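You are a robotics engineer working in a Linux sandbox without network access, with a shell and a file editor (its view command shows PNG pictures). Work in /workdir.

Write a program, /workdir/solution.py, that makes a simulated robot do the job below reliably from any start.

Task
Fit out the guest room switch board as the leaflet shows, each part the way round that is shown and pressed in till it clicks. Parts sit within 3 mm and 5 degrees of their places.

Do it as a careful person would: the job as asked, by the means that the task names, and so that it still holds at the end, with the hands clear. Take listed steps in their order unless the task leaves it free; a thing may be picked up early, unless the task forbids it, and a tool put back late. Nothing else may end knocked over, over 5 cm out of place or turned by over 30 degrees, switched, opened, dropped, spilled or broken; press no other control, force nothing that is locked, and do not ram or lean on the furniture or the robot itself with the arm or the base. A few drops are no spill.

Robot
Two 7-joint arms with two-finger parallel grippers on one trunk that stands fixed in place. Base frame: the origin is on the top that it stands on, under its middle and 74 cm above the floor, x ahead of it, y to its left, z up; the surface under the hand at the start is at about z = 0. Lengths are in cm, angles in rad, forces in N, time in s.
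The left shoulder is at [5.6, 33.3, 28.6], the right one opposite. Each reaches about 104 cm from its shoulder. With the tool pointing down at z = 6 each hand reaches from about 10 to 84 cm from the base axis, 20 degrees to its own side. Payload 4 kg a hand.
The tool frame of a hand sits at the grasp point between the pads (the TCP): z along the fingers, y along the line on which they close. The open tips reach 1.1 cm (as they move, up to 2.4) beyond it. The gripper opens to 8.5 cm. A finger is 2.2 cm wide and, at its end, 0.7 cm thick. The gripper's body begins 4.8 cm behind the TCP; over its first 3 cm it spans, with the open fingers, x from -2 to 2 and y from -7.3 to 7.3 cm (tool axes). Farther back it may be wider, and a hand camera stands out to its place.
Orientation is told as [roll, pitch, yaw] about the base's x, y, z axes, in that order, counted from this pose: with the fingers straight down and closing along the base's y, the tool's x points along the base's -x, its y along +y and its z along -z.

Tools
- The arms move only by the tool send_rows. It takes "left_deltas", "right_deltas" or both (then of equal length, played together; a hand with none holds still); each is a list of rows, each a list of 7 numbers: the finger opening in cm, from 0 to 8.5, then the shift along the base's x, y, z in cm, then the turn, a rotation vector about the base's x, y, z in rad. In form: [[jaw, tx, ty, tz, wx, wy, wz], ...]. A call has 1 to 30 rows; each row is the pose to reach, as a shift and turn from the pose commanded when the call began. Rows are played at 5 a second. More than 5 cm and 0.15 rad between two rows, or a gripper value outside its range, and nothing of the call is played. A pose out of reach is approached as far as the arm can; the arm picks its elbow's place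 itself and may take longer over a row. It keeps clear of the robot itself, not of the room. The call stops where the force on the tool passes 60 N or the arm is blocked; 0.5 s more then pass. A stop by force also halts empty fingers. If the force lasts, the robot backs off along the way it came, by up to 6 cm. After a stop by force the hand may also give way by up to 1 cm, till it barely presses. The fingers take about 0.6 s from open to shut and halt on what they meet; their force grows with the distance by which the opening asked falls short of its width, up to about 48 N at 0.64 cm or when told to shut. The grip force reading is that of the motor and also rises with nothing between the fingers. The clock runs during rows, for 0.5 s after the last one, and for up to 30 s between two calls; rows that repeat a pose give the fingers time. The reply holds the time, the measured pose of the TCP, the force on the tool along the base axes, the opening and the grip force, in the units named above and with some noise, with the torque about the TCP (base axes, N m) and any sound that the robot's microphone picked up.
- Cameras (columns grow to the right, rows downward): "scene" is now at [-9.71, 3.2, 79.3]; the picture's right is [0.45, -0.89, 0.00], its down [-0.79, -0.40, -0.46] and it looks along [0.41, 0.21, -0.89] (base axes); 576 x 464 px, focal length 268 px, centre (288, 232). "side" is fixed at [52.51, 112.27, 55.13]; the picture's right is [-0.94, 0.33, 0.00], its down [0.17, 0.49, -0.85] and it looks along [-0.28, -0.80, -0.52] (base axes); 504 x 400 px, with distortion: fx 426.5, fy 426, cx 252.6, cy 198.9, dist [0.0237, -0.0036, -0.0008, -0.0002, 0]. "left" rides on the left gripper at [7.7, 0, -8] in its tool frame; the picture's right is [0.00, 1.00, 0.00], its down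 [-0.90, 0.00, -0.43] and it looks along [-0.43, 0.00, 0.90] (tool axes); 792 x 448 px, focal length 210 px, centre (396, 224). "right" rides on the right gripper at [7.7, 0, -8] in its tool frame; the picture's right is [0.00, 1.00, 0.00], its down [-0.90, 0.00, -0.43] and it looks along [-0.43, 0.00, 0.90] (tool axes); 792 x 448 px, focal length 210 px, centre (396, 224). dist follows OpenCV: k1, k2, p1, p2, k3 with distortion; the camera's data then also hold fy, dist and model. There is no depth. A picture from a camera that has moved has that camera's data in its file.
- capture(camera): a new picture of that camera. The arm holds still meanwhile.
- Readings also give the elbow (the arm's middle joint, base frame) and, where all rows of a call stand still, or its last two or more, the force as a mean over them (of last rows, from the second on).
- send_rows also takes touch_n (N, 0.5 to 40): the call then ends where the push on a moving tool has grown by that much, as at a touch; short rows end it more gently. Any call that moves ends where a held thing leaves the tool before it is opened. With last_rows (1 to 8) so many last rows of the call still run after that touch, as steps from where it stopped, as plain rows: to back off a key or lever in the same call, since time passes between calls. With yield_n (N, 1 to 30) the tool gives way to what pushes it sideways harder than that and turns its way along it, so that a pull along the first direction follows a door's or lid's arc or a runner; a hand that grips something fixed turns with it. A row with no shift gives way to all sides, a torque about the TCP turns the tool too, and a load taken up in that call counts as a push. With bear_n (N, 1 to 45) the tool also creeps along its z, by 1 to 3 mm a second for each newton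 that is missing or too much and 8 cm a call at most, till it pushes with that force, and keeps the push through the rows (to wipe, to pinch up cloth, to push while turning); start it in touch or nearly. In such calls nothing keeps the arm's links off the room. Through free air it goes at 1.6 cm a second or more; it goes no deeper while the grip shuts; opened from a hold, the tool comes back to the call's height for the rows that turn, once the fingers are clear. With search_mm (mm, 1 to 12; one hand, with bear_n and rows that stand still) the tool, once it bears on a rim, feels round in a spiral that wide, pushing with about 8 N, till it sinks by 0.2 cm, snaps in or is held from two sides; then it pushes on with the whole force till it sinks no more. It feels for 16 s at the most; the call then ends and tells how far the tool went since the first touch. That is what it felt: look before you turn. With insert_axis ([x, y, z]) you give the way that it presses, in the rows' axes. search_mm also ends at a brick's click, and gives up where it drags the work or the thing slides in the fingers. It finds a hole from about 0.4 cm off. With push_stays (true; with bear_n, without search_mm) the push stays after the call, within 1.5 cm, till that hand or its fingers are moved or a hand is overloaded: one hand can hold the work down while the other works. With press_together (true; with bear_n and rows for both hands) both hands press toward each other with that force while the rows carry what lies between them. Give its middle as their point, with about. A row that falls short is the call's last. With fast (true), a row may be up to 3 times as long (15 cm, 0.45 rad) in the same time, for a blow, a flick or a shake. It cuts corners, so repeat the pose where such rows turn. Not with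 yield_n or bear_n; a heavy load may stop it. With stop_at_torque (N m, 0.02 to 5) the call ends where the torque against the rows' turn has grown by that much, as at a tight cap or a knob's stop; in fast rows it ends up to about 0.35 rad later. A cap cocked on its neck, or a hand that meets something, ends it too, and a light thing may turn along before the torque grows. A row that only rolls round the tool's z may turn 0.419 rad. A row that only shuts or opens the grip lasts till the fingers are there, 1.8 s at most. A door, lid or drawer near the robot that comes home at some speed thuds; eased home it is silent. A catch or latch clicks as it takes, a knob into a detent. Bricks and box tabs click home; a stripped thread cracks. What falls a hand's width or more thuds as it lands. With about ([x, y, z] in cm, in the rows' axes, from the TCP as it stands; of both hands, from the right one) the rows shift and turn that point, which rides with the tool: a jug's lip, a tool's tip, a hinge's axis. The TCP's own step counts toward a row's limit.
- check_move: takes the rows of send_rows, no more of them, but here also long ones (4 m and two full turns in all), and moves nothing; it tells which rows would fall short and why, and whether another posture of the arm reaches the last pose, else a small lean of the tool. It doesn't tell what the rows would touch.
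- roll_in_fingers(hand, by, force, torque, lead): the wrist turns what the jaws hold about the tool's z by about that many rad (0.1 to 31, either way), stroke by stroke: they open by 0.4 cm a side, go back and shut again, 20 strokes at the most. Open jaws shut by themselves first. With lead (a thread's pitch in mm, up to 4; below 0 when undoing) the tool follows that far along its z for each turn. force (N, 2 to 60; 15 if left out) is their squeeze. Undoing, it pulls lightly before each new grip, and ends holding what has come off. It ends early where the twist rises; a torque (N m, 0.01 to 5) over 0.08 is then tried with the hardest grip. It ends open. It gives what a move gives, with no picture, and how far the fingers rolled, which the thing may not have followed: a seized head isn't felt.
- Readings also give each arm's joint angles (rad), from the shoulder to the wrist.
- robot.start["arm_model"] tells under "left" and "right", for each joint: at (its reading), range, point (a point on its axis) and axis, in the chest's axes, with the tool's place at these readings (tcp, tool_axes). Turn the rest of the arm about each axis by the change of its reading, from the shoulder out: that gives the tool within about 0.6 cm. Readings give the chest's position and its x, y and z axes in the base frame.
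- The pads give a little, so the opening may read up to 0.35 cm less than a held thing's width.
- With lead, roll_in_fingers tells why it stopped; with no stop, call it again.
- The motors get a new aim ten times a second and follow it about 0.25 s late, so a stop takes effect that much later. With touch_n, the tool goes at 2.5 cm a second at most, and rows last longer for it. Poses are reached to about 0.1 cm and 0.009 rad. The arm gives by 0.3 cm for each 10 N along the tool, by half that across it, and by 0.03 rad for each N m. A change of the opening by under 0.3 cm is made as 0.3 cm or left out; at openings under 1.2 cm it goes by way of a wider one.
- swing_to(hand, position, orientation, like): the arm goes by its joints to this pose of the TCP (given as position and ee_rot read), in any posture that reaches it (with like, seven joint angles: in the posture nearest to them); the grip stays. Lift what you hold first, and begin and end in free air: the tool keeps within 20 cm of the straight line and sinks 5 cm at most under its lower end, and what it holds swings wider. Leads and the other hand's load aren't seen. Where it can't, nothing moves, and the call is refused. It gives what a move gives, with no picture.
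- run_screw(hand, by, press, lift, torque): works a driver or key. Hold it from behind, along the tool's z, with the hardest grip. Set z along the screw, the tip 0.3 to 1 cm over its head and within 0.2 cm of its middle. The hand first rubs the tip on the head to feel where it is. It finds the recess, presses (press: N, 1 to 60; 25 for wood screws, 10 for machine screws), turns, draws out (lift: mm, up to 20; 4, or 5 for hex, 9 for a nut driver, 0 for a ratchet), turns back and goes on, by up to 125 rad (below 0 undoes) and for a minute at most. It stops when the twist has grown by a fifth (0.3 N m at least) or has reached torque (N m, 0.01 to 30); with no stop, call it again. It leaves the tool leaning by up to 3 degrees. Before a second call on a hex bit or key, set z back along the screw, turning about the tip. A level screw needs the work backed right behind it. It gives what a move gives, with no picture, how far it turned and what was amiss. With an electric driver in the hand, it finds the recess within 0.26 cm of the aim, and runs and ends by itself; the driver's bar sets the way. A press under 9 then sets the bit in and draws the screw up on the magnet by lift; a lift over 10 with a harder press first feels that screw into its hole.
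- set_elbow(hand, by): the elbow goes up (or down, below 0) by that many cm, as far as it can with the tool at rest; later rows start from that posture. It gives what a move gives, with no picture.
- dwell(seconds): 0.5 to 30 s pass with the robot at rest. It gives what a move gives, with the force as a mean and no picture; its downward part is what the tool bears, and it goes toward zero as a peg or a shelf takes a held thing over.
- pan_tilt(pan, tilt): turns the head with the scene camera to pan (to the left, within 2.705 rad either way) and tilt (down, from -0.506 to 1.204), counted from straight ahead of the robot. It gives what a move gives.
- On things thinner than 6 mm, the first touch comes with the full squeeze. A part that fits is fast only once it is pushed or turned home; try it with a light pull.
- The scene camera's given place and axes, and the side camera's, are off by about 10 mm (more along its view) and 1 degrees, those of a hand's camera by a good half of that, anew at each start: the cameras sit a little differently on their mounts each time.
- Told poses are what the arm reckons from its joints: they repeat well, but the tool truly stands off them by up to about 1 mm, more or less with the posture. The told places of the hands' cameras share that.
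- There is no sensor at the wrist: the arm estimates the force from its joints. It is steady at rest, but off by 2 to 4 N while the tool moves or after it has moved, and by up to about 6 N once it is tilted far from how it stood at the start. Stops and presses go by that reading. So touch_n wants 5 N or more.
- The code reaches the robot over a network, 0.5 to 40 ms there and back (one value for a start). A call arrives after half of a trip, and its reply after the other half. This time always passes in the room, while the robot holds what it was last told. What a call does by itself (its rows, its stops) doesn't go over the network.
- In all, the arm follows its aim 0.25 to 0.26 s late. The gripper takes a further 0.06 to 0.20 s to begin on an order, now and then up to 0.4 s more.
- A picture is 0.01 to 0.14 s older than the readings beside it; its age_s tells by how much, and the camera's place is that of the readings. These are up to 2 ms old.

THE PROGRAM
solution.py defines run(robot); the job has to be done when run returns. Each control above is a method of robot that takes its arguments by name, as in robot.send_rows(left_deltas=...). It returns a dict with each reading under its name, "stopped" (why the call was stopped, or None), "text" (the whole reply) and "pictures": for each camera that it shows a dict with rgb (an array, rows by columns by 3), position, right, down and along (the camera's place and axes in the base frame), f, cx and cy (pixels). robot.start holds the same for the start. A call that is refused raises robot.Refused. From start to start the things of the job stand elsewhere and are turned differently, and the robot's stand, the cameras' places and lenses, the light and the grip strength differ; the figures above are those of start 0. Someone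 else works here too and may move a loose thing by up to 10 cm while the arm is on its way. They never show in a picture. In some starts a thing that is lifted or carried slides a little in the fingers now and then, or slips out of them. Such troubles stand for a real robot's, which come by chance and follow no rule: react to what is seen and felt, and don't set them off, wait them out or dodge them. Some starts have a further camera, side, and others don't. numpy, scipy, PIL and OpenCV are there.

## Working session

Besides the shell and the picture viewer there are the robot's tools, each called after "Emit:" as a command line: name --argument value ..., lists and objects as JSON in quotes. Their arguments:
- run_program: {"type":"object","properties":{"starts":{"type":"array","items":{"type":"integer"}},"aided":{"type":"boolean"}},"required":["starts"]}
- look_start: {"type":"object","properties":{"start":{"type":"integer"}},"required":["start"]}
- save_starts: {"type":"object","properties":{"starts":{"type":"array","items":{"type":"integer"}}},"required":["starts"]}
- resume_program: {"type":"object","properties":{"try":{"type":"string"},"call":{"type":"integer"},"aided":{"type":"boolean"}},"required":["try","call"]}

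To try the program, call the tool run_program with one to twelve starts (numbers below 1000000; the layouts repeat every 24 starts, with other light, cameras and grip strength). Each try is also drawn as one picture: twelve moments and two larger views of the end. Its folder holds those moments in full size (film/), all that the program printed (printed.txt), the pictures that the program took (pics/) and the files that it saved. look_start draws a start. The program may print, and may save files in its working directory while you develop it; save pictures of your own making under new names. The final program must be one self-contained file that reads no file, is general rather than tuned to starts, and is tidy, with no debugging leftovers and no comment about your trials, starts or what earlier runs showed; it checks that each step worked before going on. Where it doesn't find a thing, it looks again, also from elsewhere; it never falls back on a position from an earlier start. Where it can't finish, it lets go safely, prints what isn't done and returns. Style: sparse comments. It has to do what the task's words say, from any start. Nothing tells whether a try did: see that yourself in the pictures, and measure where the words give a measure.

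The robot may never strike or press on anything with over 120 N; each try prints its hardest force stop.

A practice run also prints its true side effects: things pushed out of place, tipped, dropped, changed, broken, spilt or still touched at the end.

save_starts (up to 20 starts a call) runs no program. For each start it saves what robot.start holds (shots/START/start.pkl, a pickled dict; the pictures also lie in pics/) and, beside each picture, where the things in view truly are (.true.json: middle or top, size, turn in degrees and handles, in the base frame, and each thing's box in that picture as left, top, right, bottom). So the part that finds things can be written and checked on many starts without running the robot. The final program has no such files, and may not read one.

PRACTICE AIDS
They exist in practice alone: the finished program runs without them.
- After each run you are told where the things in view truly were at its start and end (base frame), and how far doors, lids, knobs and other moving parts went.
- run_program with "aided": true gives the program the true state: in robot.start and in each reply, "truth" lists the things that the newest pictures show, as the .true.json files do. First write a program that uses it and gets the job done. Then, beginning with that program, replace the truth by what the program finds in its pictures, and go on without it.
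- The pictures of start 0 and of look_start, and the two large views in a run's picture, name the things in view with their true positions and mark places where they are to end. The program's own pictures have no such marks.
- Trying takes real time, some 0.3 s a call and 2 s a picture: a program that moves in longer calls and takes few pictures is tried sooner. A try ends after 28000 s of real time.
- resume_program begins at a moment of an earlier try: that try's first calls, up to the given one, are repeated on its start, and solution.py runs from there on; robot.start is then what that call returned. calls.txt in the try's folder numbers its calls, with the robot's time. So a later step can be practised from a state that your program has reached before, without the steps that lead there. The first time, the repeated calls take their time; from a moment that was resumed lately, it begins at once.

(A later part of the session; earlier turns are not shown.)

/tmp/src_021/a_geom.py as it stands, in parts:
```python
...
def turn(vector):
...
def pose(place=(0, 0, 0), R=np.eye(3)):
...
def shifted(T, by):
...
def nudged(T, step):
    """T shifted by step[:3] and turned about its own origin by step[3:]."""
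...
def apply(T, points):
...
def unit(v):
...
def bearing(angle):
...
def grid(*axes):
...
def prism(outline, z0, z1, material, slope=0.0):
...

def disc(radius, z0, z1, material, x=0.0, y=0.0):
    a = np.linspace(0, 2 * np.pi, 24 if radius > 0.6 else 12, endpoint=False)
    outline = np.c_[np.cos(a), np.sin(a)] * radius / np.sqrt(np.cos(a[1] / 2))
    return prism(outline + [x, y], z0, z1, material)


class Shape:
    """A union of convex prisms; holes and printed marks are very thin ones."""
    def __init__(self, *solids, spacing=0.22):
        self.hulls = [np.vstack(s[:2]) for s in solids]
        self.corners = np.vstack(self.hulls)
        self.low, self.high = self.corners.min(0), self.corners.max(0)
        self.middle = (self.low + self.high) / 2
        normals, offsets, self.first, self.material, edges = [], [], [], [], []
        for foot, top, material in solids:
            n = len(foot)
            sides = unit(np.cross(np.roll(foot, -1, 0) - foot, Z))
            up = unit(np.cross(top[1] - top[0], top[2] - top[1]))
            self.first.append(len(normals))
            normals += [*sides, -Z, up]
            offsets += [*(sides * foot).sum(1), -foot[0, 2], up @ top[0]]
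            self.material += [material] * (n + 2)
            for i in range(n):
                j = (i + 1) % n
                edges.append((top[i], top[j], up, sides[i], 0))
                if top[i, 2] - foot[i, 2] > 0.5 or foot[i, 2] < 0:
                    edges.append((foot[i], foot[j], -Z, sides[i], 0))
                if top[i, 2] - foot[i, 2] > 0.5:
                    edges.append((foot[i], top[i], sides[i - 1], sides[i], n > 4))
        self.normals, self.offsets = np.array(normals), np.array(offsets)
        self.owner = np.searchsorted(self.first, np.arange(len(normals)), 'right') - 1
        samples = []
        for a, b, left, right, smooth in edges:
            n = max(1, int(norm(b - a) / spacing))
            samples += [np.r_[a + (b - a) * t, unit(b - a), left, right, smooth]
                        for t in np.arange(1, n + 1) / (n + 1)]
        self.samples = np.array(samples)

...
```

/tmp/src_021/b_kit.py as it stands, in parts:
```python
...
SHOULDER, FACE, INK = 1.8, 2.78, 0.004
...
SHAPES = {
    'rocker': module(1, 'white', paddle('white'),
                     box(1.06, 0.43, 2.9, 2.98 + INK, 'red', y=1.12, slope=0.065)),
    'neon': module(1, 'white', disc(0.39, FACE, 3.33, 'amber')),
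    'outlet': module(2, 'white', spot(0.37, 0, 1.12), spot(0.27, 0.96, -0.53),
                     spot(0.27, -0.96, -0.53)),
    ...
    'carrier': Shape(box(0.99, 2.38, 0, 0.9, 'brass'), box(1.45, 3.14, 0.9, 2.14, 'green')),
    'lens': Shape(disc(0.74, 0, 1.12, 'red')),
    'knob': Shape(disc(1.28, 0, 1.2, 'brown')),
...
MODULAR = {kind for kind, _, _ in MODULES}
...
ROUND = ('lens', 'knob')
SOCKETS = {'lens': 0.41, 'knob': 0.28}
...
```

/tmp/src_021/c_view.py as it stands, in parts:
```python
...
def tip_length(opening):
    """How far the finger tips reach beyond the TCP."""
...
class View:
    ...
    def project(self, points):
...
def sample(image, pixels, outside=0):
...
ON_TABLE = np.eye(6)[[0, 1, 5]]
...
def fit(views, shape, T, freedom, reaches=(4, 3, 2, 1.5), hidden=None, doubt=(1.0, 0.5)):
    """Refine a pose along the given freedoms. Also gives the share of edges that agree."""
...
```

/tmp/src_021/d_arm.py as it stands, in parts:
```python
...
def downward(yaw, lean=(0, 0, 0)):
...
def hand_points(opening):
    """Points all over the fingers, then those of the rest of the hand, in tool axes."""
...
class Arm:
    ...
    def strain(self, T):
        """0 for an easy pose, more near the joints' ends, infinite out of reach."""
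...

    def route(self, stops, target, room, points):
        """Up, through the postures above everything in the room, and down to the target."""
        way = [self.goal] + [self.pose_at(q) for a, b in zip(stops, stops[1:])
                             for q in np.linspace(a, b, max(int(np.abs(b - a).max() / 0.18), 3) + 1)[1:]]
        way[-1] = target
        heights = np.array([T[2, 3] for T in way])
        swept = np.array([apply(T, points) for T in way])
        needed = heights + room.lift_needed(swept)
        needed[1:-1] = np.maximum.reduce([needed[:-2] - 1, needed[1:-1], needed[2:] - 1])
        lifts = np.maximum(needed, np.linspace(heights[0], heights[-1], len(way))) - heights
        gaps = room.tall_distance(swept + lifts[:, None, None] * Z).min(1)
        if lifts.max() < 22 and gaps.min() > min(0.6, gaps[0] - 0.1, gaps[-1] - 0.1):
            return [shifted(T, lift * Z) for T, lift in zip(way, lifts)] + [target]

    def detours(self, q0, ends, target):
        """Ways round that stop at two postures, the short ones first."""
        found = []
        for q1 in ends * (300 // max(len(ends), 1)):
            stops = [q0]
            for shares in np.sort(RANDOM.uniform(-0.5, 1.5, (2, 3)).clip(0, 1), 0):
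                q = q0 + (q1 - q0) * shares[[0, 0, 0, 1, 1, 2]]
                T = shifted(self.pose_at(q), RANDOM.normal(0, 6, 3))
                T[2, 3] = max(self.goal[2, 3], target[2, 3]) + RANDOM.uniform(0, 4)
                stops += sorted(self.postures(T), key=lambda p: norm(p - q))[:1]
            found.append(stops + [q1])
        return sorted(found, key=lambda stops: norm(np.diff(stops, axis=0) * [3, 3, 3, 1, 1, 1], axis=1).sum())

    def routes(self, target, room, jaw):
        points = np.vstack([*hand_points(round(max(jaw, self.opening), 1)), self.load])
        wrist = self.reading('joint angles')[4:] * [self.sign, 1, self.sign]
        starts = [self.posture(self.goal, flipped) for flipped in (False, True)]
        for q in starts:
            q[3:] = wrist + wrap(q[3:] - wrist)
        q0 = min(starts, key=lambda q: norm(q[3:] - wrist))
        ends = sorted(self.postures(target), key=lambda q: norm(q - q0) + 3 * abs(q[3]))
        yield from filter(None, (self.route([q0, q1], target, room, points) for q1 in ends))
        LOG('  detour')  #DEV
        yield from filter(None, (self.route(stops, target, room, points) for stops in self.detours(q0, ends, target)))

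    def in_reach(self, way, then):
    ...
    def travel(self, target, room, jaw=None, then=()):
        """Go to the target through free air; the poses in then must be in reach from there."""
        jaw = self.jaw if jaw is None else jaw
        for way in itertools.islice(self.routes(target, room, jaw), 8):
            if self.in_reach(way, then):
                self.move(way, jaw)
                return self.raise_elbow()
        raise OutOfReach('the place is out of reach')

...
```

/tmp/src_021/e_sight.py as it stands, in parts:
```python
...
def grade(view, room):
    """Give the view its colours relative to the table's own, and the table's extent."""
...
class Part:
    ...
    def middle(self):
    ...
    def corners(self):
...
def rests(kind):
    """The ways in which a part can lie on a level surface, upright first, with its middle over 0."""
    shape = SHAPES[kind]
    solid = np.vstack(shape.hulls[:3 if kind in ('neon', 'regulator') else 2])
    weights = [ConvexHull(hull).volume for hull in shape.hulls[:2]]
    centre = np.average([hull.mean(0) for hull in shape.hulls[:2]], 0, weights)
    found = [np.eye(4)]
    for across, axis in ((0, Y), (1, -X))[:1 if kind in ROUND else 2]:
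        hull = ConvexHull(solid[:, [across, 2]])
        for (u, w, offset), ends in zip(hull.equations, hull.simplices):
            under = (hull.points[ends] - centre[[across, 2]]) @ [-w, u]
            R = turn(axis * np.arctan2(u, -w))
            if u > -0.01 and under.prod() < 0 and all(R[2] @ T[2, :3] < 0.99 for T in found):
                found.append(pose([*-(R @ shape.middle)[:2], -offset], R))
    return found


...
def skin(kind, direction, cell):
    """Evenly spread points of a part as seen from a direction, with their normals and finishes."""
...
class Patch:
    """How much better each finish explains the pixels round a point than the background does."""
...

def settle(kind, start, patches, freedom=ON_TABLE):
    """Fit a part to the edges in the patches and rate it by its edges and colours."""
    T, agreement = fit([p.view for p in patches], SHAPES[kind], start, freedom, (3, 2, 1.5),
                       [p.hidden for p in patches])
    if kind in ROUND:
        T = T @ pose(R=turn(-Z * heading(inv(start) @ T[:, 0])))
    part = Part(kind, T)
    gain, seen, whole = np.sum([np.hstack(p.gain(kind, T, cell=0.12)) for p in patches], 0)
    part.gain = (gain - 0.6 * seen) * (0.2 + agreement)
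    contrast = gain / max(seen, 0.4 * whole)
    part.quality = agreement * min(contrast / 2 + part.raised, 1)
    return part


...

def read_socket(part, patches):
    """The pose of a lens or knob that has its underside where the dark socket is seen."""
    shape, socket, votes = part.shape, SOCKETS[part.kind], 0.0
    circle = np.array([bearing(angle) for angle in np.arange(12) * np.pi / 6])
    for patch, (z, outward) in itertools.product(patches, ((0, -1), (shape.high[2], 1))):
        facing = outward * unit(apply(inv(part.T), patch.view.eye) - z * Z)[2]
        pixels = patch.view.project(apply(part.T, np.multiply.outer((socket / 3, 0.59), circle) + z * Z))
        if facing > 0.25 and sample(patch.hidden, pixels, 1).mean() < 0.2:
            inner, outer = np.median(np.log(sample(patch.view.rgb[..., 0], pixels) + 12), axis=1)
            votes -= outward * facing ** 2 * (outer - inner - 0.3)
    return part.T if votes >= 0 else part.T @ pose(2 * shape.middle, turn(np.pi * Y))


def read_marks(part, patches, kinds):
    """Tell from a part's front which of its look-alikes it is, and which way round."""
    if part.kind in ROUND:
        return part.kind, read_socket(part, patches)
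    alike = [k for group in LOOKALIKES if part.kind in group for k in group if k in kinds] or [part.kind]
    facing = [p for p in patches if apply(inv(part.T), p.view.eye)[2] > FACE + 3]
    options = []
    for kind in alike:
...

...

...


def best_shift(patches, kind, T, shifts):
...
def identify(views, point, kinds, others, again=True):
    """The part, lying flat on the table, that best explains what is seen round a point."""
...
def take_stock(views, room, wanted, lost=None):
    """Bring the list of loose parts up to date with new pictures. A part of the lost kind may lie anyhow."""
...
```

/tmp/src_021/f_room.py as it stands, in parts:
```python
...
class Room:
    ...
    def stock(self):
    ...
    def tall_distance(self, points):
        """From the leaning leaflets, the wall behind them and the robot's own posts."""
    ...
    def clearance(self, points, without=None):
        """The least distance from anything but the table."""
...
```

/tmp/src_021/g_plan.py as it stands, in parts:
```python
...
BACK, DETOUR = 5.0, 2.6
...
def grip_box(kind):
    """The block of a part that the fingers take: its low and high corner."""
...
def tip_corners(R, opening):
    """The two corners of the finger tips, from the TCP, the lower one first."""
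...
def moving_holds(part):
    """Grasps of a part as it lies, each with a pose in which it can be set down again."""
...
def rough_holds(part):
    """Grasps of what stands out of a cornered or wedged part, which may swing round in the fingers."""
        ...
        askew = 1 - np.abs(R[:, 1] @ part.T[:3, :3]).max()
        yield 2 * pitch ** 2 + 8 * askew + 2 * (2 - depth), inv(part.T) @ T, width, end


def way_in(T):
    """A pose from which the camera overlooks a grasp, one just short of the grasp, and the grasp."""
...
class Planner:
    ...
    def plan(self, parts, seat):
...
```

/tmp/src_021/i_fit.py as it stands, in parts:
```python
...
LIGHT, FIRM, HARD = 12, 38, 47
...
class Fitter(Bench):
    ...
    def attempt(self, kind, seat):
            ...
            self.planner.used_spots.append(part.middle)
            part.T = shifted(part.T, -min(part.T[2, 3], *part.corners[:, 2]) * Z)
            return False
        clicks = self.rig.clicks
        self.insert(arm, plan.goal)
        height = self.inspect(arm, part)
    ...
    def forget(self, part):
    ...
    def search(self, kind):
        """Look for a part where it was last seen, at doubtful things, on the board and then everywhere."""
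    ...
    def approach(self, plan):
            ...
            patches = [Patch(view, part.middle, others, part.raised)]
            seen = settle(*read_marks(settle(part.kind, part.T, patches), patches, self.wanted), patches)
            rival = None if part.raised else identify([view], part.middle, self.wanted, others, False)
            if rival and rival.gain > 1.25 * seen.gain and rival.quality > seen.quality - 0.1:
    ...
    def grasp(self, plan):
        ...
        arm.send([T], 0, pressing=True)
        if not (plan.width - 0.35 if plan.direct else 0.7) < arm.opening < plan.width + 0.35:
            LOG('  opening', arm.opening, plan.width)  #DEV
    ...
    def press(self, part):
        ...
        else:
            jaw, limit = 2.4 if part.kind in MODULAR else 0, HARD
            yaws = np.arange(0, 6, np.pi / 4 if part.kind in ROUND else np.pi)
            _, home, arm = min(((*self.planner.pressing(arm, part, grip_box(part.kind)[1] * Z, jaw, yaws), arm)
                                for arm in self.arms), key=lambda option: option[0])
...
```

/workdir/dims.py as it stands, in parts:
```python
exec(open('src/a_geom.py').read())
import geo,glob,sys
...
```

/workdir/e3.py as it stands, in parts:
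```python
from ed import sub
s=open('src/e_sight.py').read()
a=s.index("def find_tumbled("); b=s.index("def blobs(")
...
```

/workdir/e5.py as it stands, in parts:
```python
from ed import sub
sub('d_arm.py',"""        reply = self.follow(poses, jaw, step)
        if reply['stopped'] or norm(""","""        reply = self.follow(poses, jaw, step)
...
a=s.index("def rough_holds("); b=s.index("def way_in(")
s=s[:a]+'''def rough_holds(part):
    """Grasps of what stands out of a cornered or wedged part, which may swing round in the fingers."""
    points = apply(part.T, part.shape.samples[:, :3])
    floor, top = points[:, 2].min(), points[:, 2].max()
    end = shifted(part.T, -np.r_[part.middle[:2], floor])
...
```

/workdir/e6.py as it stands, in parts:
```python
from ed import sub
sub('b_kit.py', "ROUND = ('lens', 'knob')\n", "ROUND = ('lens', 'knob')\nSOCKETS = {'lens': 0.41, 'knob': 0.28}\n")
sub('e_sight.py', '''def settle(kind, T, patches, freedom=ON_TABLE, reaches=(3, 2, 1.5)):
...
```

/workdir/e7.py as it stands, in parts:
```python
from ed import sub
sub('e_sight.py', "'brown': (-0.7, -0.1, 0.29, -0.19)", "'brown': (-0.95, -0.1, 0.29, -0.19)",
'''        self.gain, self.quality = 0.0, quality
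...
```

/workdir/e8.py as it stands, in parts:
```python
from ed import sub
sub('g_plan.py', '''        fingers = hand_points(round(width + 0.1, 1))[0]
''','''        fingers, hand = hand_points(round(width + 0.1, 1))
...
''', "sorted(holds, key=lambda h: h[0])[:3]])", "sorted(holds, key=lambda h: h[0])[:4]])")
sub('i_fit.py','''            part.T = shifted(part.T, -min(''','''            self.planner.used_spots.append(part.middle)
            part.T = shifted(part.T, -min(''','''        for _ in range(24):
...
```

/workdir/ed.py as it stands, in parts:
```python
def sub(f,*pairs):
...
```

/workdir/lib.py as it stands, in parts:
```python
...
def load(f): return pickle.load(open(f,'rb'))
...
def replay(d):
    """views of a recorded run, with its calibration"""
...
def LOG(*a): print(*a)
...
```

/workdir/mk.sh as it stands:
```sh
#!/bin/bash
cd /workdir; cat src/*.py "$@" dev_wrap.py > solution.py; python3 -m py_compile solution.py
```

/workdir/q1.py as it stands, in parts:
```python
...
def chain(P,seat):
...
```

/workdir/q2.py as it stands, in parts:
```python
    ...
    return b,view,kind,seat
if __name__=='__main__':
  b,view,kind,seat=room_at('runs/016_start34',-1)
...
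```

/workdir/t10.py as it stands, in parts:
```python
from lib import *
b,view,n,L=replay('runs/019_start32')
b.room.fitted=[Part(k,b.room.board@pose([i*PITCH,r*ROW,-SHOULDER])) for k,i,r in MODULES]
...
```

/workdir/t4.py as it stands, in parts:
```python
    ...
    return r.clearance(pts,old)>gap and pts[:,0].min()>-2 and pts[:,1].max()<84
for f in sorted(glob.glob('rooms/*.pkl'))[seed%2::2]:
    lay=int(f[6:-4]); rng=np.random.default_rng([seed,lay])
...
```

View /workdir/v/a.png

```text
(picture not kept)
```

```bash
cd /workdir && cat > t14.py <<'E'
"""which dropped parts have no grasp, and what would help"""
from lib import *
import sys,time
rng=np.random.default_rng(int(sys.argv[1])); st=Counter()
def gap(r,part,hold,w,arms):
    T=part.T@hold; poses=*way_in(T),shifted(T,BACK*Z)
    if all(max(a.strain(P) for P in poses)==np.inf for a in arms): return -9
    f,h=hand_points(round(w+.7,1)); H=np.vstack([apply(P,h) for P in poses])
    return min(r.clearance(apply(T,f),part),r.clearance(H,part)-.5,H[:,2].min()-.5)
def best(r,part,holds,arms):
    g=-9
    for c,hold,w,end in holds:
        g=max(g,gap(r,part,hold,w,arms))
        if g>.12: break
    return g
def off(part):
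    for c,hold,w,end in rough_holds(part):
        T=part.T@hold
        for s in (-.9,.9): yield c,inv(part.T)@shifted(T,s*unit(np.cross(T[:3,1],Z))),w,end
def roll(part):
    for c,hold,w,end in rough_holds(part):
        T=part.T@hold; tip=pose(apply(T,tip_length(w)*Z))
        for s in (-.2,.2): yield c,inv(part.T)@shifted(tip@pose(R=turn(s*unit(np.cross(T[:3,1],Z))))@inv(tip)@T,.2*Z),w,end
def drag(part):
    top=part.middle*[1,1,0]+Z*part.corners[:,2].max()
    for yaw,pitch in grid(np.arange(24)*np.pi/12,np.radians(np.arange(-56,57,14))):
        R=downward(yaw)@turn(Y*pitch); yield 0,inv(part.T)@pose(top-tip_corners(R,0)[0],R),-.7,0
t=time.time()
for lay in rng.permutation([l for l in range(24) if l!=20]):
    d,bare,clutter,P=load(f'rooms/{lay}.pkl'); b,view,n,L=replay(d); b.rig.reply=dict(L['start']); r=b.room; r.bare,r.clutter=bare,clutter
    F=Fitter(b.rig.robot)
    for _ in range(40):
        if time.time()-t>480: break
        i=rng.integers(18); kind=F.steps[i][0]; r.fitted=[Part(k,r.board@s) for k,s in F.steps[:i]]; r.loose=[]
        while 1:
            at=r.board[:3,3]+[rng.uniform(-22,22),rng.uniform(-20,25),0]
            part=Part(kind,pose(at*[1,1,0],turn(Z*rng.uniform(0,7)))@rests(kind)[rng.integers(len(rests(kind)))],.8)
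            if r.clearance(apply(part.T,part.shape.samples[:,:3]))>0: break
        r.loose=[part]; st['n']+=1
        g=best(r,part,itertools.chain(sorted(moving_holds(part),key=lambda h:h[0]),rough_holds(part)),b.arms)
        if g<=.12:
            st['none']+=1; print(kind,r.board[:2,3].round(),part.middle[:2].round(),'g %.2f'%g,*['%s %.2f'%(f.__name__,best(r,part,f(part),b.arms)) for f in (off,roll,drag)],flush=True)
print(dict(st))
E
export OMP_NUM_THREADS=1 OPENBLAS_NUM_THREADS=1; (python3 t14.py 0 > /tmp/a0 2>&1 & python3 t14.py 1 > /tmp/a1 2>&1; wait); tail -qn 22 /tmp/a0 /tmp/a1
```

```text
chime [30. 32.] [13. 35.] g 0.07 off 0.22 roll 0.85 drag 0.71
carrier [30. 27.] [13. 34.] g 0.12 off 0.52 roll 0.42 drag 0.15
carrier [30. 32.] [21. 39.] g -0.07 off 0.32 roll 0.28 drag 0.47
carrier [30. 32.] [12. 36.] g -0.19 off 0.41 roll 0.33 drag 0.17
lens [30. 32.] [21. 39.] g -0.55 off -0.13 roll 0.14 drag 0.34
{'n': 920, 'none': 5}
{'n': 920}
```

```bash
cd /workdir && cat > e9.py <<'E'
from ed import sub
sub('a_geom.py','''def disc(radius, z0, z1, material, x=0.0, y=0.0):
    a = np.linspace(0, 2 * np.pi, 24 if radius > 0.6 else 12, endpoint=False)
    outline = np.c_[np.cos(a), np.sin(a)] * radius / np.sqrt(np.cos(a[1] / 2))
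    return prism(outline + [x, y], z0, z1, material)
''','''def disc(radius, z0, z1, material, x=0.0, y=0.0, taper=1.0):
    a = np.linspace(0, 2 * np.pi, 24 if radius > 0.6 else 12, endpoint=False)
    outline = np.c_[np.cos(a), np.sin(a)] * radius / np.sqrt(np.cos(a[1] / 2))
    foot, top, _ = prism(outline + [x, y], z0, z1, material)
    return foot, top * [taper, taper, 1], material
''','sides = unit(np.cross(np.roll(foot, -1, 0) - foot, Z))','sides = unit(np.cross(np.roll(foot, -1, 0) - foot, top - foot))',
'edges.append((top[i], top[j], up, sides[i], 0))','edges.append((top[i], top[j], up, sides[i], sides[i, 2] > 0.1))',
'''                if top[i, 2] - foot[i, 2] > 0.5:
''','''                if top[i, 2] - foot[i, 2] > 0.5 or sides[i, 2] > 0.1:
''')
sub('g_plan.py','''        yield 2 * pitch ** 2 + 8 * askew + 2 * (2 - depth), inv(part.T) @ T, width, end
''','''        cost, tips, across = 2 * pitch ** 2 + 8 * askew + 2 * (2 - depth), pose(tip_length(width) * Z), bearing(yaw)
        for offset, roll in ((0, 0), (-0.9, 0), (0.9, 0), (0, -0.2), (0, 0.2)):
            P = nudged(T @ tips, np.r_[offset * across + abs(roll) * (width / 2 + 0.5) * Z, roll * across])
            yield cost + abs(offset) + 8 * abs(roll), inv(part.T) @ P @ inv(tips), width, end
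''')
sub('d_arm.py','def route(self, stops, target, room, points):','def route(self, stops, target, room, points, margin):',
'''        gaps = room.tall_distance(swept + lifts[:, None, None] * Z).min(1)
        if lifts.max() < 22 and gaps.min() > min(0.6, gaps[0] - 0.1, gaps[-1] - 0.1):
''','''        swept += lifts[:, None, None] * Z
        swept = np.r_[swept[:1], (swept[:-1] + swept[1:]) / 2, swept[1:]]
        gaps = room.tall_distance(swept).min(1)
        near_ends = [gaps[i] - 0.1 + 0.04 * (margin - 0.7) * norm(swept - swept[i], axis=2).max(1) for i in (0, -1)]
        if lifts.max() < 22 and (gaps > np.minimum(*near_ends).clip(None, margin)).all():
''','''        yield from filter(None, (self.route([q0, q1], target, room, points) for q1 in ends))
        LOG('  detour')  #DEV
        yield from filter(None, (self.route(stops, target, room, points) for stops in self.detours(q0, ends, target)))
''','''        for margin in (2.5, 0.7):
            ways = itertools.chain([[q0, q1] for q1 in ends], self.detours(q0, ends, target))
            routes = (self.route(stops, target, room, points, margin) for stops in ways)
            yield from itertools.islice(filter(None, routes), 8)
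            LOG('  tight')  #DEV
''','''        found = []
        for q1 in ends''','''        found = []
        LOG('  detour')  #DEV
        for q1 in ends''','''        return sorted(found, key=''','''        yield from sorted(found, key=''',
'for way in itertools.islice(self.routes(target, room, jaw), 8):','for way in self.routes(target, room, jaw):')
E
python3 e9.py
cat > t15.py <<'E'
from lib import *
import lib
S=[('021_start28',[(112,22.16,9.9,1),(125,22.16,9.9,1),(131,22,9.4,1),(132,22,9.4,1),(149,25.4,6,1),(150,25.4,6,1),(109,31.5,5.8,2),(110,31.5,5.8,2),(107,13.8,14.1,2)]),
('019_start28',[(129,18.2,32.6,0),(141,29.64,7.18,2),(135,30.15,9.78,1),(136,30.15,9.78,1),(138,30,7.1,1)]),('019_start32',[(132,43.89,-1.37,0)]),('019_start33',[(141,37.53,54.55,0),(130,42.53,19.2,0)]),('019_start30',[(125,31.7,3.3,0),(129,39.94,-.19,2)])]
D=[]
for d,l in S:
    b,view,n,L=replay('runs/'+d)
    for p,x,y,k in l: D.append((f'{d[2]}_{d[-2:]}p{p}',grade(view(p-1),b.room),np.array([x,y,.7]),k))
def score(r,h1,t,h2):
    SHAPES['lens']=Shape(disc(r,h1,h2,'red',taper=t),disc(r,0,h1,'red')); rests.cache_clear(); skin.cache_clear(); out=[]
    for nm,v,at,k in D:
        pa=[Patch(v,at,[],False)]; R=sorted(rests('lens'),key=lambda T:-T[2,2]); assert len(R)==3
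        sh=grid(np.arange(-.4,.5,.1),np.arange(-.4,.5,.1),(0,))
        out.append(max(fit([v],SHAPES['lens'],best_shift(pa,'lens',pose(at*[1,1,0],turn(Z*a))@R[k],sh).T,ON_TABLE,(3,2,1.5))[1] for a in (np.arange(12)*np.pi/6 if k==1 else [0])))
    return np.array(out)
if __name__=='__main__':
    for a in [(.75,.9,.65,1.2),(.75,1.0,.7,1.2),(.77,.95,.65,1.2),(.73,.95,.7,1.2),(.75,.95,.6,1.25),(.75,1.03,.6,1.25),(.75,.8,.7,1.2)]:
        o=score(*a); print(a,o.mean().round(3),(o*100).astype(int))
E
python3 t15.py
```

```text
Traceback (most recent call last):
  File "/workdir/t15.py", line 18, in <module>
    o=score(*a); print(a,o.mean().round(3),(o*100).astype(int))
  File "/workdir/t15.py", line 12, in score
    pa=[Patch(v,at,[],False)]; R=sorted(rests('lens'),key=lambda T:-T[2,2]); assert len(R)==3
                                                                                    ^^^^^^^^^
AssertionError
```

```bash
cd /workdir && python3 - <<'E'
from lib import *
SHAPES['lens']=Shape(disc(.75,.9,1.2,'red',taper=.65),disc(.75,0,.9,'red'))
for T in rests('lens'): print(T[2])
E
sed -i 's/; assert len(R)==3/; R=[R[0],R[1],R[-1]]/' t15.py; python3 t15.py
```

```text
[0. 0. 1. 0.]
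[-1.     0.     0.     0.753]
[-0.751  0.    -0.66   1.16 ]
[ 0.   0.  -1.   1.2]
(0.75, 0.9, 0.65, 1.2) 0.789 [76 66 74 80 84 82 94 79 46 62 93 78 80 88 76 81 81 79 90]
(0.75, 1.0, 0.7, 1.2) 0.821 [ 82  69  80  80  78  78  82  83  95  77  81  89  84 100  81  79  76  79  81]
(0.77, 0.95, 0.65, 1.2) 0.842 [ 80  69  80  76  82  78 100  97 100  79  95  82  80  96  81  81  65  81  93]
(0.73, 0.95, 0.7, 1.2) 0.681 [77 69 73 76 80 75 31 44 61 61 37 73 80 90 61 79 79 76 65]
(0.75, 0.95, 0.6, 1.25) 0.808 [77 62 65 69 76 78 97 97 93 77 86 80 76 94 83 79 76 79 86]
(0.75, 1.03, 0.6, 1.25) 0.773 [ 71  67  71  80  76  78  80  83  31  77  79  92  84 100  81  79  76  79  79]
(0.75, 0.8, 0.7, 1.2) 0.752 [78 71 74 76 80 84 75 71 54 60 78 82 86 87 73 82 69 64 76]
```

```bash
cd /workdir && python3 -c "
from lib import *
print({k:len(rests(k)) for k in SHAPES})" && python3 - <<'E'
import re
from ed import sub
sub('b_kit.py',"Shape(disc(0.74, 0, 1.12, 'red'))","Shape(disc(0.77, 0.97, 1.2, 'red', taper=0.67), disc(0.77, 0, 0.97, 'red'))")
s=open('src/e_sight.py').read()
a=s.index('def read_socket'); b=s.index('def read_marks')
s=s[:a]+s[b:]
open('src/e_sight.py','w').write(s)
sub('e_sight.py','under.prod() < 0 and','under.prod() < -0.04 and',
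'''def settle(kind, start''','''def socket_evidence(patch, kind, T):
    """How much a picture speaks for the dark socket of a lens or knob being where this pose has it."""
    circles = np.multiply.outer((SOCKETS[kind] / 3, 0.59), [bearing(angle) for angle in np.arange(12) * np.pi / 6])
    facing = unit(apply(inv(T), patch.view.eye))[2]
    pixels = patch.view.project(apply(T, circles + (facing > 0) * SHAPES[kind].high * Z))
    if abs(facing) < 0.25 or sample(patch.hidden, pixels, 1).mean() > 0.2:
        return 0.0
    inner, outer = np.median(np.log(sample(patch.view.rgb[..., 0], pixels) + 12), axis=1)
    return -facing * np.clip(outer - inner - 0.3, -0.3 * (facing < 0), 0.5)


def settle(kind, start''','''    contrast = gain / max(seen, 0.4 * whole)
''','''    if kind in ROUND:
        part.gain += abs(part.gain) * np.mean([socket_evidence(p, kind, T) for p in patches])
    contrast = gain / max(seen, 0.4 * whole)
''','''        return part.kind, read_socket(part, patches)
''','''        flipped = part.T @ pose(2 * part.shape.middle, turn(np.pi * Y))
        kept, other = (settle(part.kind, T, patches).gain for T in (part.T, flipped))
        return part.kind, flipped if other > kept + 0.15 * abs(kept) else part.T
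''')
sub('i_fit.py','''            jaw, limit = 2.4 if part.kind in MODULAR else 0, HARD
''','''            jaw, top = (2.4, FACE) if part.kind in MODULAR else (0, part.shape.high[2])
            limit = HARD
''','grip_box(part.kind)[1] * Z','top * Z')
E
python3 -c "
from lib import *
print({k:len(rests(k)) for k in SHAPES})"
cat > t16.py <<'E'
from t15 import *
for nm,v,at,k in D:
    P=identify([v],at,['lens','knob'],[])
    pa=[Patch(v,at,[],False)]; R=sorted(rests('lens'),key=lambda T:-T[2,2]); sh=grid(np.arange(-.4,.5,.1),np.arange(-.4,.5,.1),(0,))
    alt=[max((settle('lens',best_shift(pa,'lens',pose(at*[1,1,0],turn(Z*a))@R[j],sh).T,pa) for a in (np.arange(12)*np.pi/6 if j==1 else [0])),key=lambda p:p.gain) for j in range(3)]
    print(nm,'true',k,'id',round(1-P.T[2,2]),'%.1f/%.2f'%(P.gain,P.quality),'axis off %.0f'%np.degrees(np.arccos((P.T[:3,2]@alt[k].T[:3,2]).clip(-1,1))),' | ',*['%.1f/%.2f'%(p.gain,p.quality) for p in alt])
E
python3 t16.py
```

```text
{'rocker': 4, 'neon': 6, 'outlet': 4, 'fuse holder': 4, 'regulator': 6, 'aerial': 4, 'chime': 4, 'carrier': 5, 'lens': 3, 'knob': 3, 'frame': 4}
{'rocker': 4, 'neon': 6, 'outlet': 4, 'fuse holder': 4, 'regulator': 6, 'aerial': 4, 'chime': 4, 'carrier': 5, 'lens': 3, 'knob': 3, 'frame': 4}
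1_28p112 true 1 id 1 3.7/0.74 axis off 1  |  2.4/0.48 4.0/0.82 1.6/0.45
1_28p125 true 1 id 1 2.8/0.57 axis off 86  |  2.4/0.45 3.6/0.66 1.4/0.37
1_28p131 true 1 id 1 2.8/0.59 axis off 88  |  2.5/0.40 3.8/0.71 1.6/0.42
1_28p132 true 1 id 0 3.1/0.47 axis off 90  |  3.1/0.47 4.1/0.74 2.0/0.44
1_28p149 true 1 id 1 3.8/0.60 axis off 86  |  2.7/0.40 4.6/0.78 2.0/0.47
1_28p150 true 1 id 0 3.3/0.49 axis off 90  |  4.0/0.62 4.1/0.78 2.5/0.50
1_28p109 true 2 id 2 6.0/1.00 axis off 0  |  2.4/1.00 3.0/0.73 6.0/1.00
1_28p110 true 2 id 2 6.4/0.98 axis off 0  |  2.4/0.93 3.3/0.69 6.4/0.98
1_28p107 true 2 id 2 6.4/0.98 axis off 0  |  2.6/0.98 3.3/0.77 6.4/0.98
9_28p129 true 0 id 0 4.9/0.79 axis off 0  |  4.9/0.79 5.1/0.84 3.6/0.82
9_28p141 true 2 id 2 6.1/0.95 axis off 0  |  2.2/0.89 2.7/0.60 6.2/0.98
9_28p135 true 1 id 1 4.4/0.80 axis off 87  |  3.3/0.58 5.0/0.87 2.0/0.45
9_28p136 true 1 id 0 4.5/0.74 axis off 90  |  4.5/0.77 5.2/0.82 3.2/0.72
9_28p138 true 1 id 0 3.2/0.75 axis off 90  |  2.8/0.65 4.9/0.96 2.0/0.64
9_32p132 true 0 id 0 4.5/0.84 axis off 0  |  4.4/0.81 4.1/0.65 3.2/0.84
9_33p141 true 0 id 0 5.0/0.82 axis off 0  |  5.0/0.81 3.9/0.58 3.3/0.68
9_33p130 true 0 id 0 4.2/0.70 axis off 0  |  4.0/0.65 3.7/0.59 2.7/0.61
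9_30p125 true 0 id 0 4.7/0.84 axis off 0  |  4.6/0.81 4.4/0.72 3.4/0.84
9_30p129 true 2 id 2 3.9/0.76 axis off 0  |  1.4/0.70 2.7/0.66 3.9/0.76
```

```bash
cd /workdir && python3 - <<'E'
from ed import sub
sub('e_sight.py','''        flipped = part.T @ pose(2 * part.shape.middle, turn(np.pi * Y))
        kept, other = (settle(part.kind, T, patches).gain for T in (part.T, flipped))
        return part.kind, flipped if other > kept + 0.15 * abs(kept) else part.T
''','''        return part.kind, read_round(part, patches)
''','''def read_marks(''','''def read_round(part, patches):
    """A lens or knob looks much the same however it lies, so try every way."""
    kind, foot = part.kind, np.r_[part.middle[:2], part.corners[:, 2].min()]
    poses = [pose(foot, turn(Z * np.pi / 6 * i)) @ rest for rest in rests(kind)
             for i in range(12 if abs(rest[2, 2]) < 0.99 else 1)]
    poses.append(part.T @ pose(2 * part.shape.middle, turn(np.pi * Y)))
    shifts = grid(np.arange(-4, 5), np.arange(-4, 5), (0,)) / 10
    parts = [settle(kind, T, patches) for T in [part.T] + [best_shift(patches, kind, T, shifts).T for T in poses]]
    return max(parts, key=lambda p: p.gain + abs(p.gain) * (0.15 * (p is parts[0]) + 0.08 * (p.T[2, 2] > 0.99))).T


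def read_marks(''')
sub('i_fit.py','''            part.T = shifted(part.T, -min(part.T[2, 3], *part.corners[:, 2]) * Z)
''','''            part.T = shifted(part.T, -min(part.T[2, 3], *part.corners[:, 2]) * Z)
            if part.kind in ROUND:
                self.forget(part)
''')
import glob,re,numpy as np
from collections import defaultdict
D=defaultdict(list)
for f in glob.glob('runs/01[6-9]*/dev.txt')+glob.glob('runs/02*/dev.txt'):
    for l in open(f):
        m=re.search(r'PLAN (.*?) (left|right) (direct)?',l)
        if m: k=(m[1],bool(m[3]))
        m=re.search(r'grasped op (\S+)',l)
        if m and k[1]: D[k[0]].append(float(m[1]))
for k,v in D.items(): v=np.sort(v); print(k,len(v),v[:5].round(2),np.median(v).round(2),v[-3:].round(2))
E
python3 t16.py | cut -d'|' -f1 | awk '$3!=$5 || $9>15'
```

```text
rocker 320 [0. 0. 0. 0. 0.] 0.02 [0.08 0.08 0.08]
neon 40 [0.   0.   0.   0.01 0.01] 0.02 [0.05 0.05 0.06]
outlet 93 [0.   0.   0.01 0.01 0.01] 0.02 [0.07 0.08 0.08]
fuse holder 37 [0.   0.   0.01 0.01 0.01] 0.02 [0.03 0.04 0.07]
regulator 41 [0.   0.   0.01 0.01 0.01] 0.02 [0.06 0.07 0.07]
aerial 40 [0.   0.   0.01 0.01 0.01] 0.02 [0.04 0.05 0.06]
chime 38 [0.   0.01 0.01 0.01 0.01] 0.02 [0.06 0.07 0.08]
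carrier 44 [0.04 0.04 0.05 0.05 0.05] 0.06 [0.07 0.1  0.1 ]
lens 67 [-0.29 -0.26 -0.26  0.02  0.02] 0.09 [0.12 0.19 0.32]
knob 45 [-0.09 -0.06 -0.04 -0.04 -0.04] -0.0 [0.03 0.04 0.04]
frame 29 [-0.04 -0.04 -0.04 -0.04 -0.04] -0.02 [-0.02 -0.   -0.  ]
9_28p135 true 1 id 1 4.5/0.80 axis off 89  
9_28p136 true 1 id 0 4.5/0.74 axis off 90  
```

```bash
cd /workdir && python3 - <<'E'
from ed import sub
sub('e_sight.py','''    poses = [pose(foot, turn(Z * np.pi / 6 * i)) @ rest for rest in rests(kind)
             for i in range(12 if''','''    poses = [pose(foot, turn(Z * np.pi / 12 * i)) @ rest for rest in rests(kind)
             for i in range(24 if''')
sub('i_fit.py','(plan.width - 0.35 if plan.direct else 0.7)','(plan.width - 0.22 if plan.direct else 0.7)')
E
python3 t16.py | cut -d'|' -f1 | awk '$3!=$5 || $9>15'; export OMP_NUM_THREADS=1 OPENBLAS_NUM_THREADS=1; (timeout 500 python3 t4.py 2 .4 > /tmp/t4_0.txt 2>&1 &  timeout 500 python3 t4.py 3 .4 > /tmp/t4_1.txt 2>&1; wait); cat /tmp/t4_0.txt /tmp/t4_1.txt | cut -c1-200
```

```text
9_28p135 true 1 id 1 4.5/0.80 axis off 89  
9_28p136 true 1 id 0 4.5/0.74 axis off 90  
0 [30. 22.] 27 
10 [30. 32.] 153 
12 [30. 32.] 60 
14 [30. 22.] 63 DROP[26 48][ 0  0 -1]fus:r56/42m[ 1 17]!!:r42/40m[16  9]:r0
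16 [30. 32.] 48 DROP[14 16][ 0  0 -1]aer:r56/42m[ 5 16]!:r42/40m[13 14]:r0
18 [30. 32.] 140 
1 [30. 32.] 80 
11 [30. 32.] 51 car:r49/41m[15 12]!:l14
13 [30. 22.] 5 
15 [25. 37.] 64 
17 [30. 32.] 50 
19 [30. 32.] 66 
21 [30. 32.] 6 
23 [30. 22.] 76 DROP[13 15][ 0  0 -1]reg:r0/0m[18 -5]:r42/39m[ 2 16]:r35/40m[56  0]!!:r0
4 [30. 32.] 42 
```

```bash
cd /workdir && python3 - <<'E'
from ed import sub
sub('e_sight.py','''p.gain + abs(p.gain) * (0.15 * (p is parts[0]) + 0.08 * (p.T[2, 2] > 0.99))).T''','''p.gain * (1.08 if p.T[2, 2] > 0.99 else 1)).T''')
sub('i_fit.py','''            seen = settle(*read_marks(settle(part.kind, part.T, patches), patches, self.wanted), patches)
''','''            seen = settle(part.kind, part.T, patches)
            if part.kind in MODULAR:
                seen = settle(*read_marks(seen, patches, self.wanted), patches)
''')
sub('d_arm.py','def detours(self, q0, ends, target):','def detours(self, q0, ends, target, count):','(300 // max','(count // max',
'for margin in (2.5, 0.7):','for margin, count in ((2.5, 100), (0.7, 300)):','self.detours(q0, ends, target))','self.detours(q0, ends, target, count))')
E
python3 t16.py | cut -d'|' -f1 | awk '$3!=$5 || $9>15'
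cat > t17.py <<'E'
from lib import *
import lib,re,sys
lib.LOG=lambda *a:0
for f in sorted(glob.glob('rooms/*.pkl'))[int(sys.argv[1])::2]:
    d,_,_,P=load(f); m=[re.search(r' p(\d+)',l) for l in open(d+'/dev.txt') if '] stock' in l]
    b,view,n,L=replay(d); F=Fitter(b.rig.robot)
    take_stock([view(i) for i in range(10,int(m[0][1]))],b.room,F.wanted)
    print(d[5:],dict(F.wanted-b.room.stock()),dict(b.room.stock()-F.wanted),*['%s %.0f %.2f'%(p.kind,p.T[2,2],p.quality) for p in b.room.loose if p.kind in ROUND],flush=True)
E
export OMP_NUM_THREADS=1 OPENBLAS_NUM_THREADS=1; (timeout 550 python3 t17.py 0 > /tmp/a0 2>&1 & timeout 550 python3 t17.py 1 > /tmp/a1 2>&1; wait); cat /tmp/a0 /tmp/a1
```

```text
018_start24 {} {} knob 1 0.94 lens 1 0.88
016_start34 {} {} knob 1 0.92 lens 1 0.74
020_start36 {} {} knob 1 0.86 lens 1 0.77
020_start38 {} {} knob 1 0.86 lens 1 0.82
020_start40 {} {} knob 1 0.88 lens 1 0.86
020_start42 {} {} lens 1 0.68 knob 1 0.94
016_start26 {'neon': 1} {'rocker': 1} knob 1 0.90 lens 1 0.86
016_start46 {} {} lens 1 0.82 knob 1 0.91
016_start27 {} {} knob 1 0.91 lens 1 0.84
020_start5 {} {} lens 1 0.83 knob 1 0.80
019_start31 {} {} lens 1 0.86 knob 1 0.95
019_start33 {} {} lens 1 0.89 knob 1 0.90
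018_start25 {} {} lens 1 0.86 knob 1 0.87
019_start35 {} {} lens 1 0.89 knob 1 0.96
020_start37 {} {} lens 1 0.83 knob 1 0.92
016_start39 {'neon': 1} {'rocker': 1} lens 1 0.86 knob 1 0.88
020_start41 {} {} knob 1 0.91 lens 1 0.82
018_start19 {} {} knob 1 0.96 lens 1 0.88
018_start21 {} {} knob 1 0.98 lens 1 0.83
018_start23 {} {} knob 1 0.91 lens 1 0.87
019_start28 {} {} knob 1 0.96 lens 1 0.85
019_start30 {} {} lens 1 0.85 knob 1 0.88
019_start32 {} {} knob 1 0.96 lens 1 0.73
```

```bash
cd /workdir && ./mk.sh && rm -rf /tmp/src_022 && cp -r src /tmp/src_022; grep -c "test drop" solution.py; df -h /workdir | tail -1; free -m | head -2
```

```text
0
/dev/vda        252G  5.9G   76G   8% /
               total        used        free      shared  buff/cache   available
Mem:            3984         299        3741          13         134        3684
```

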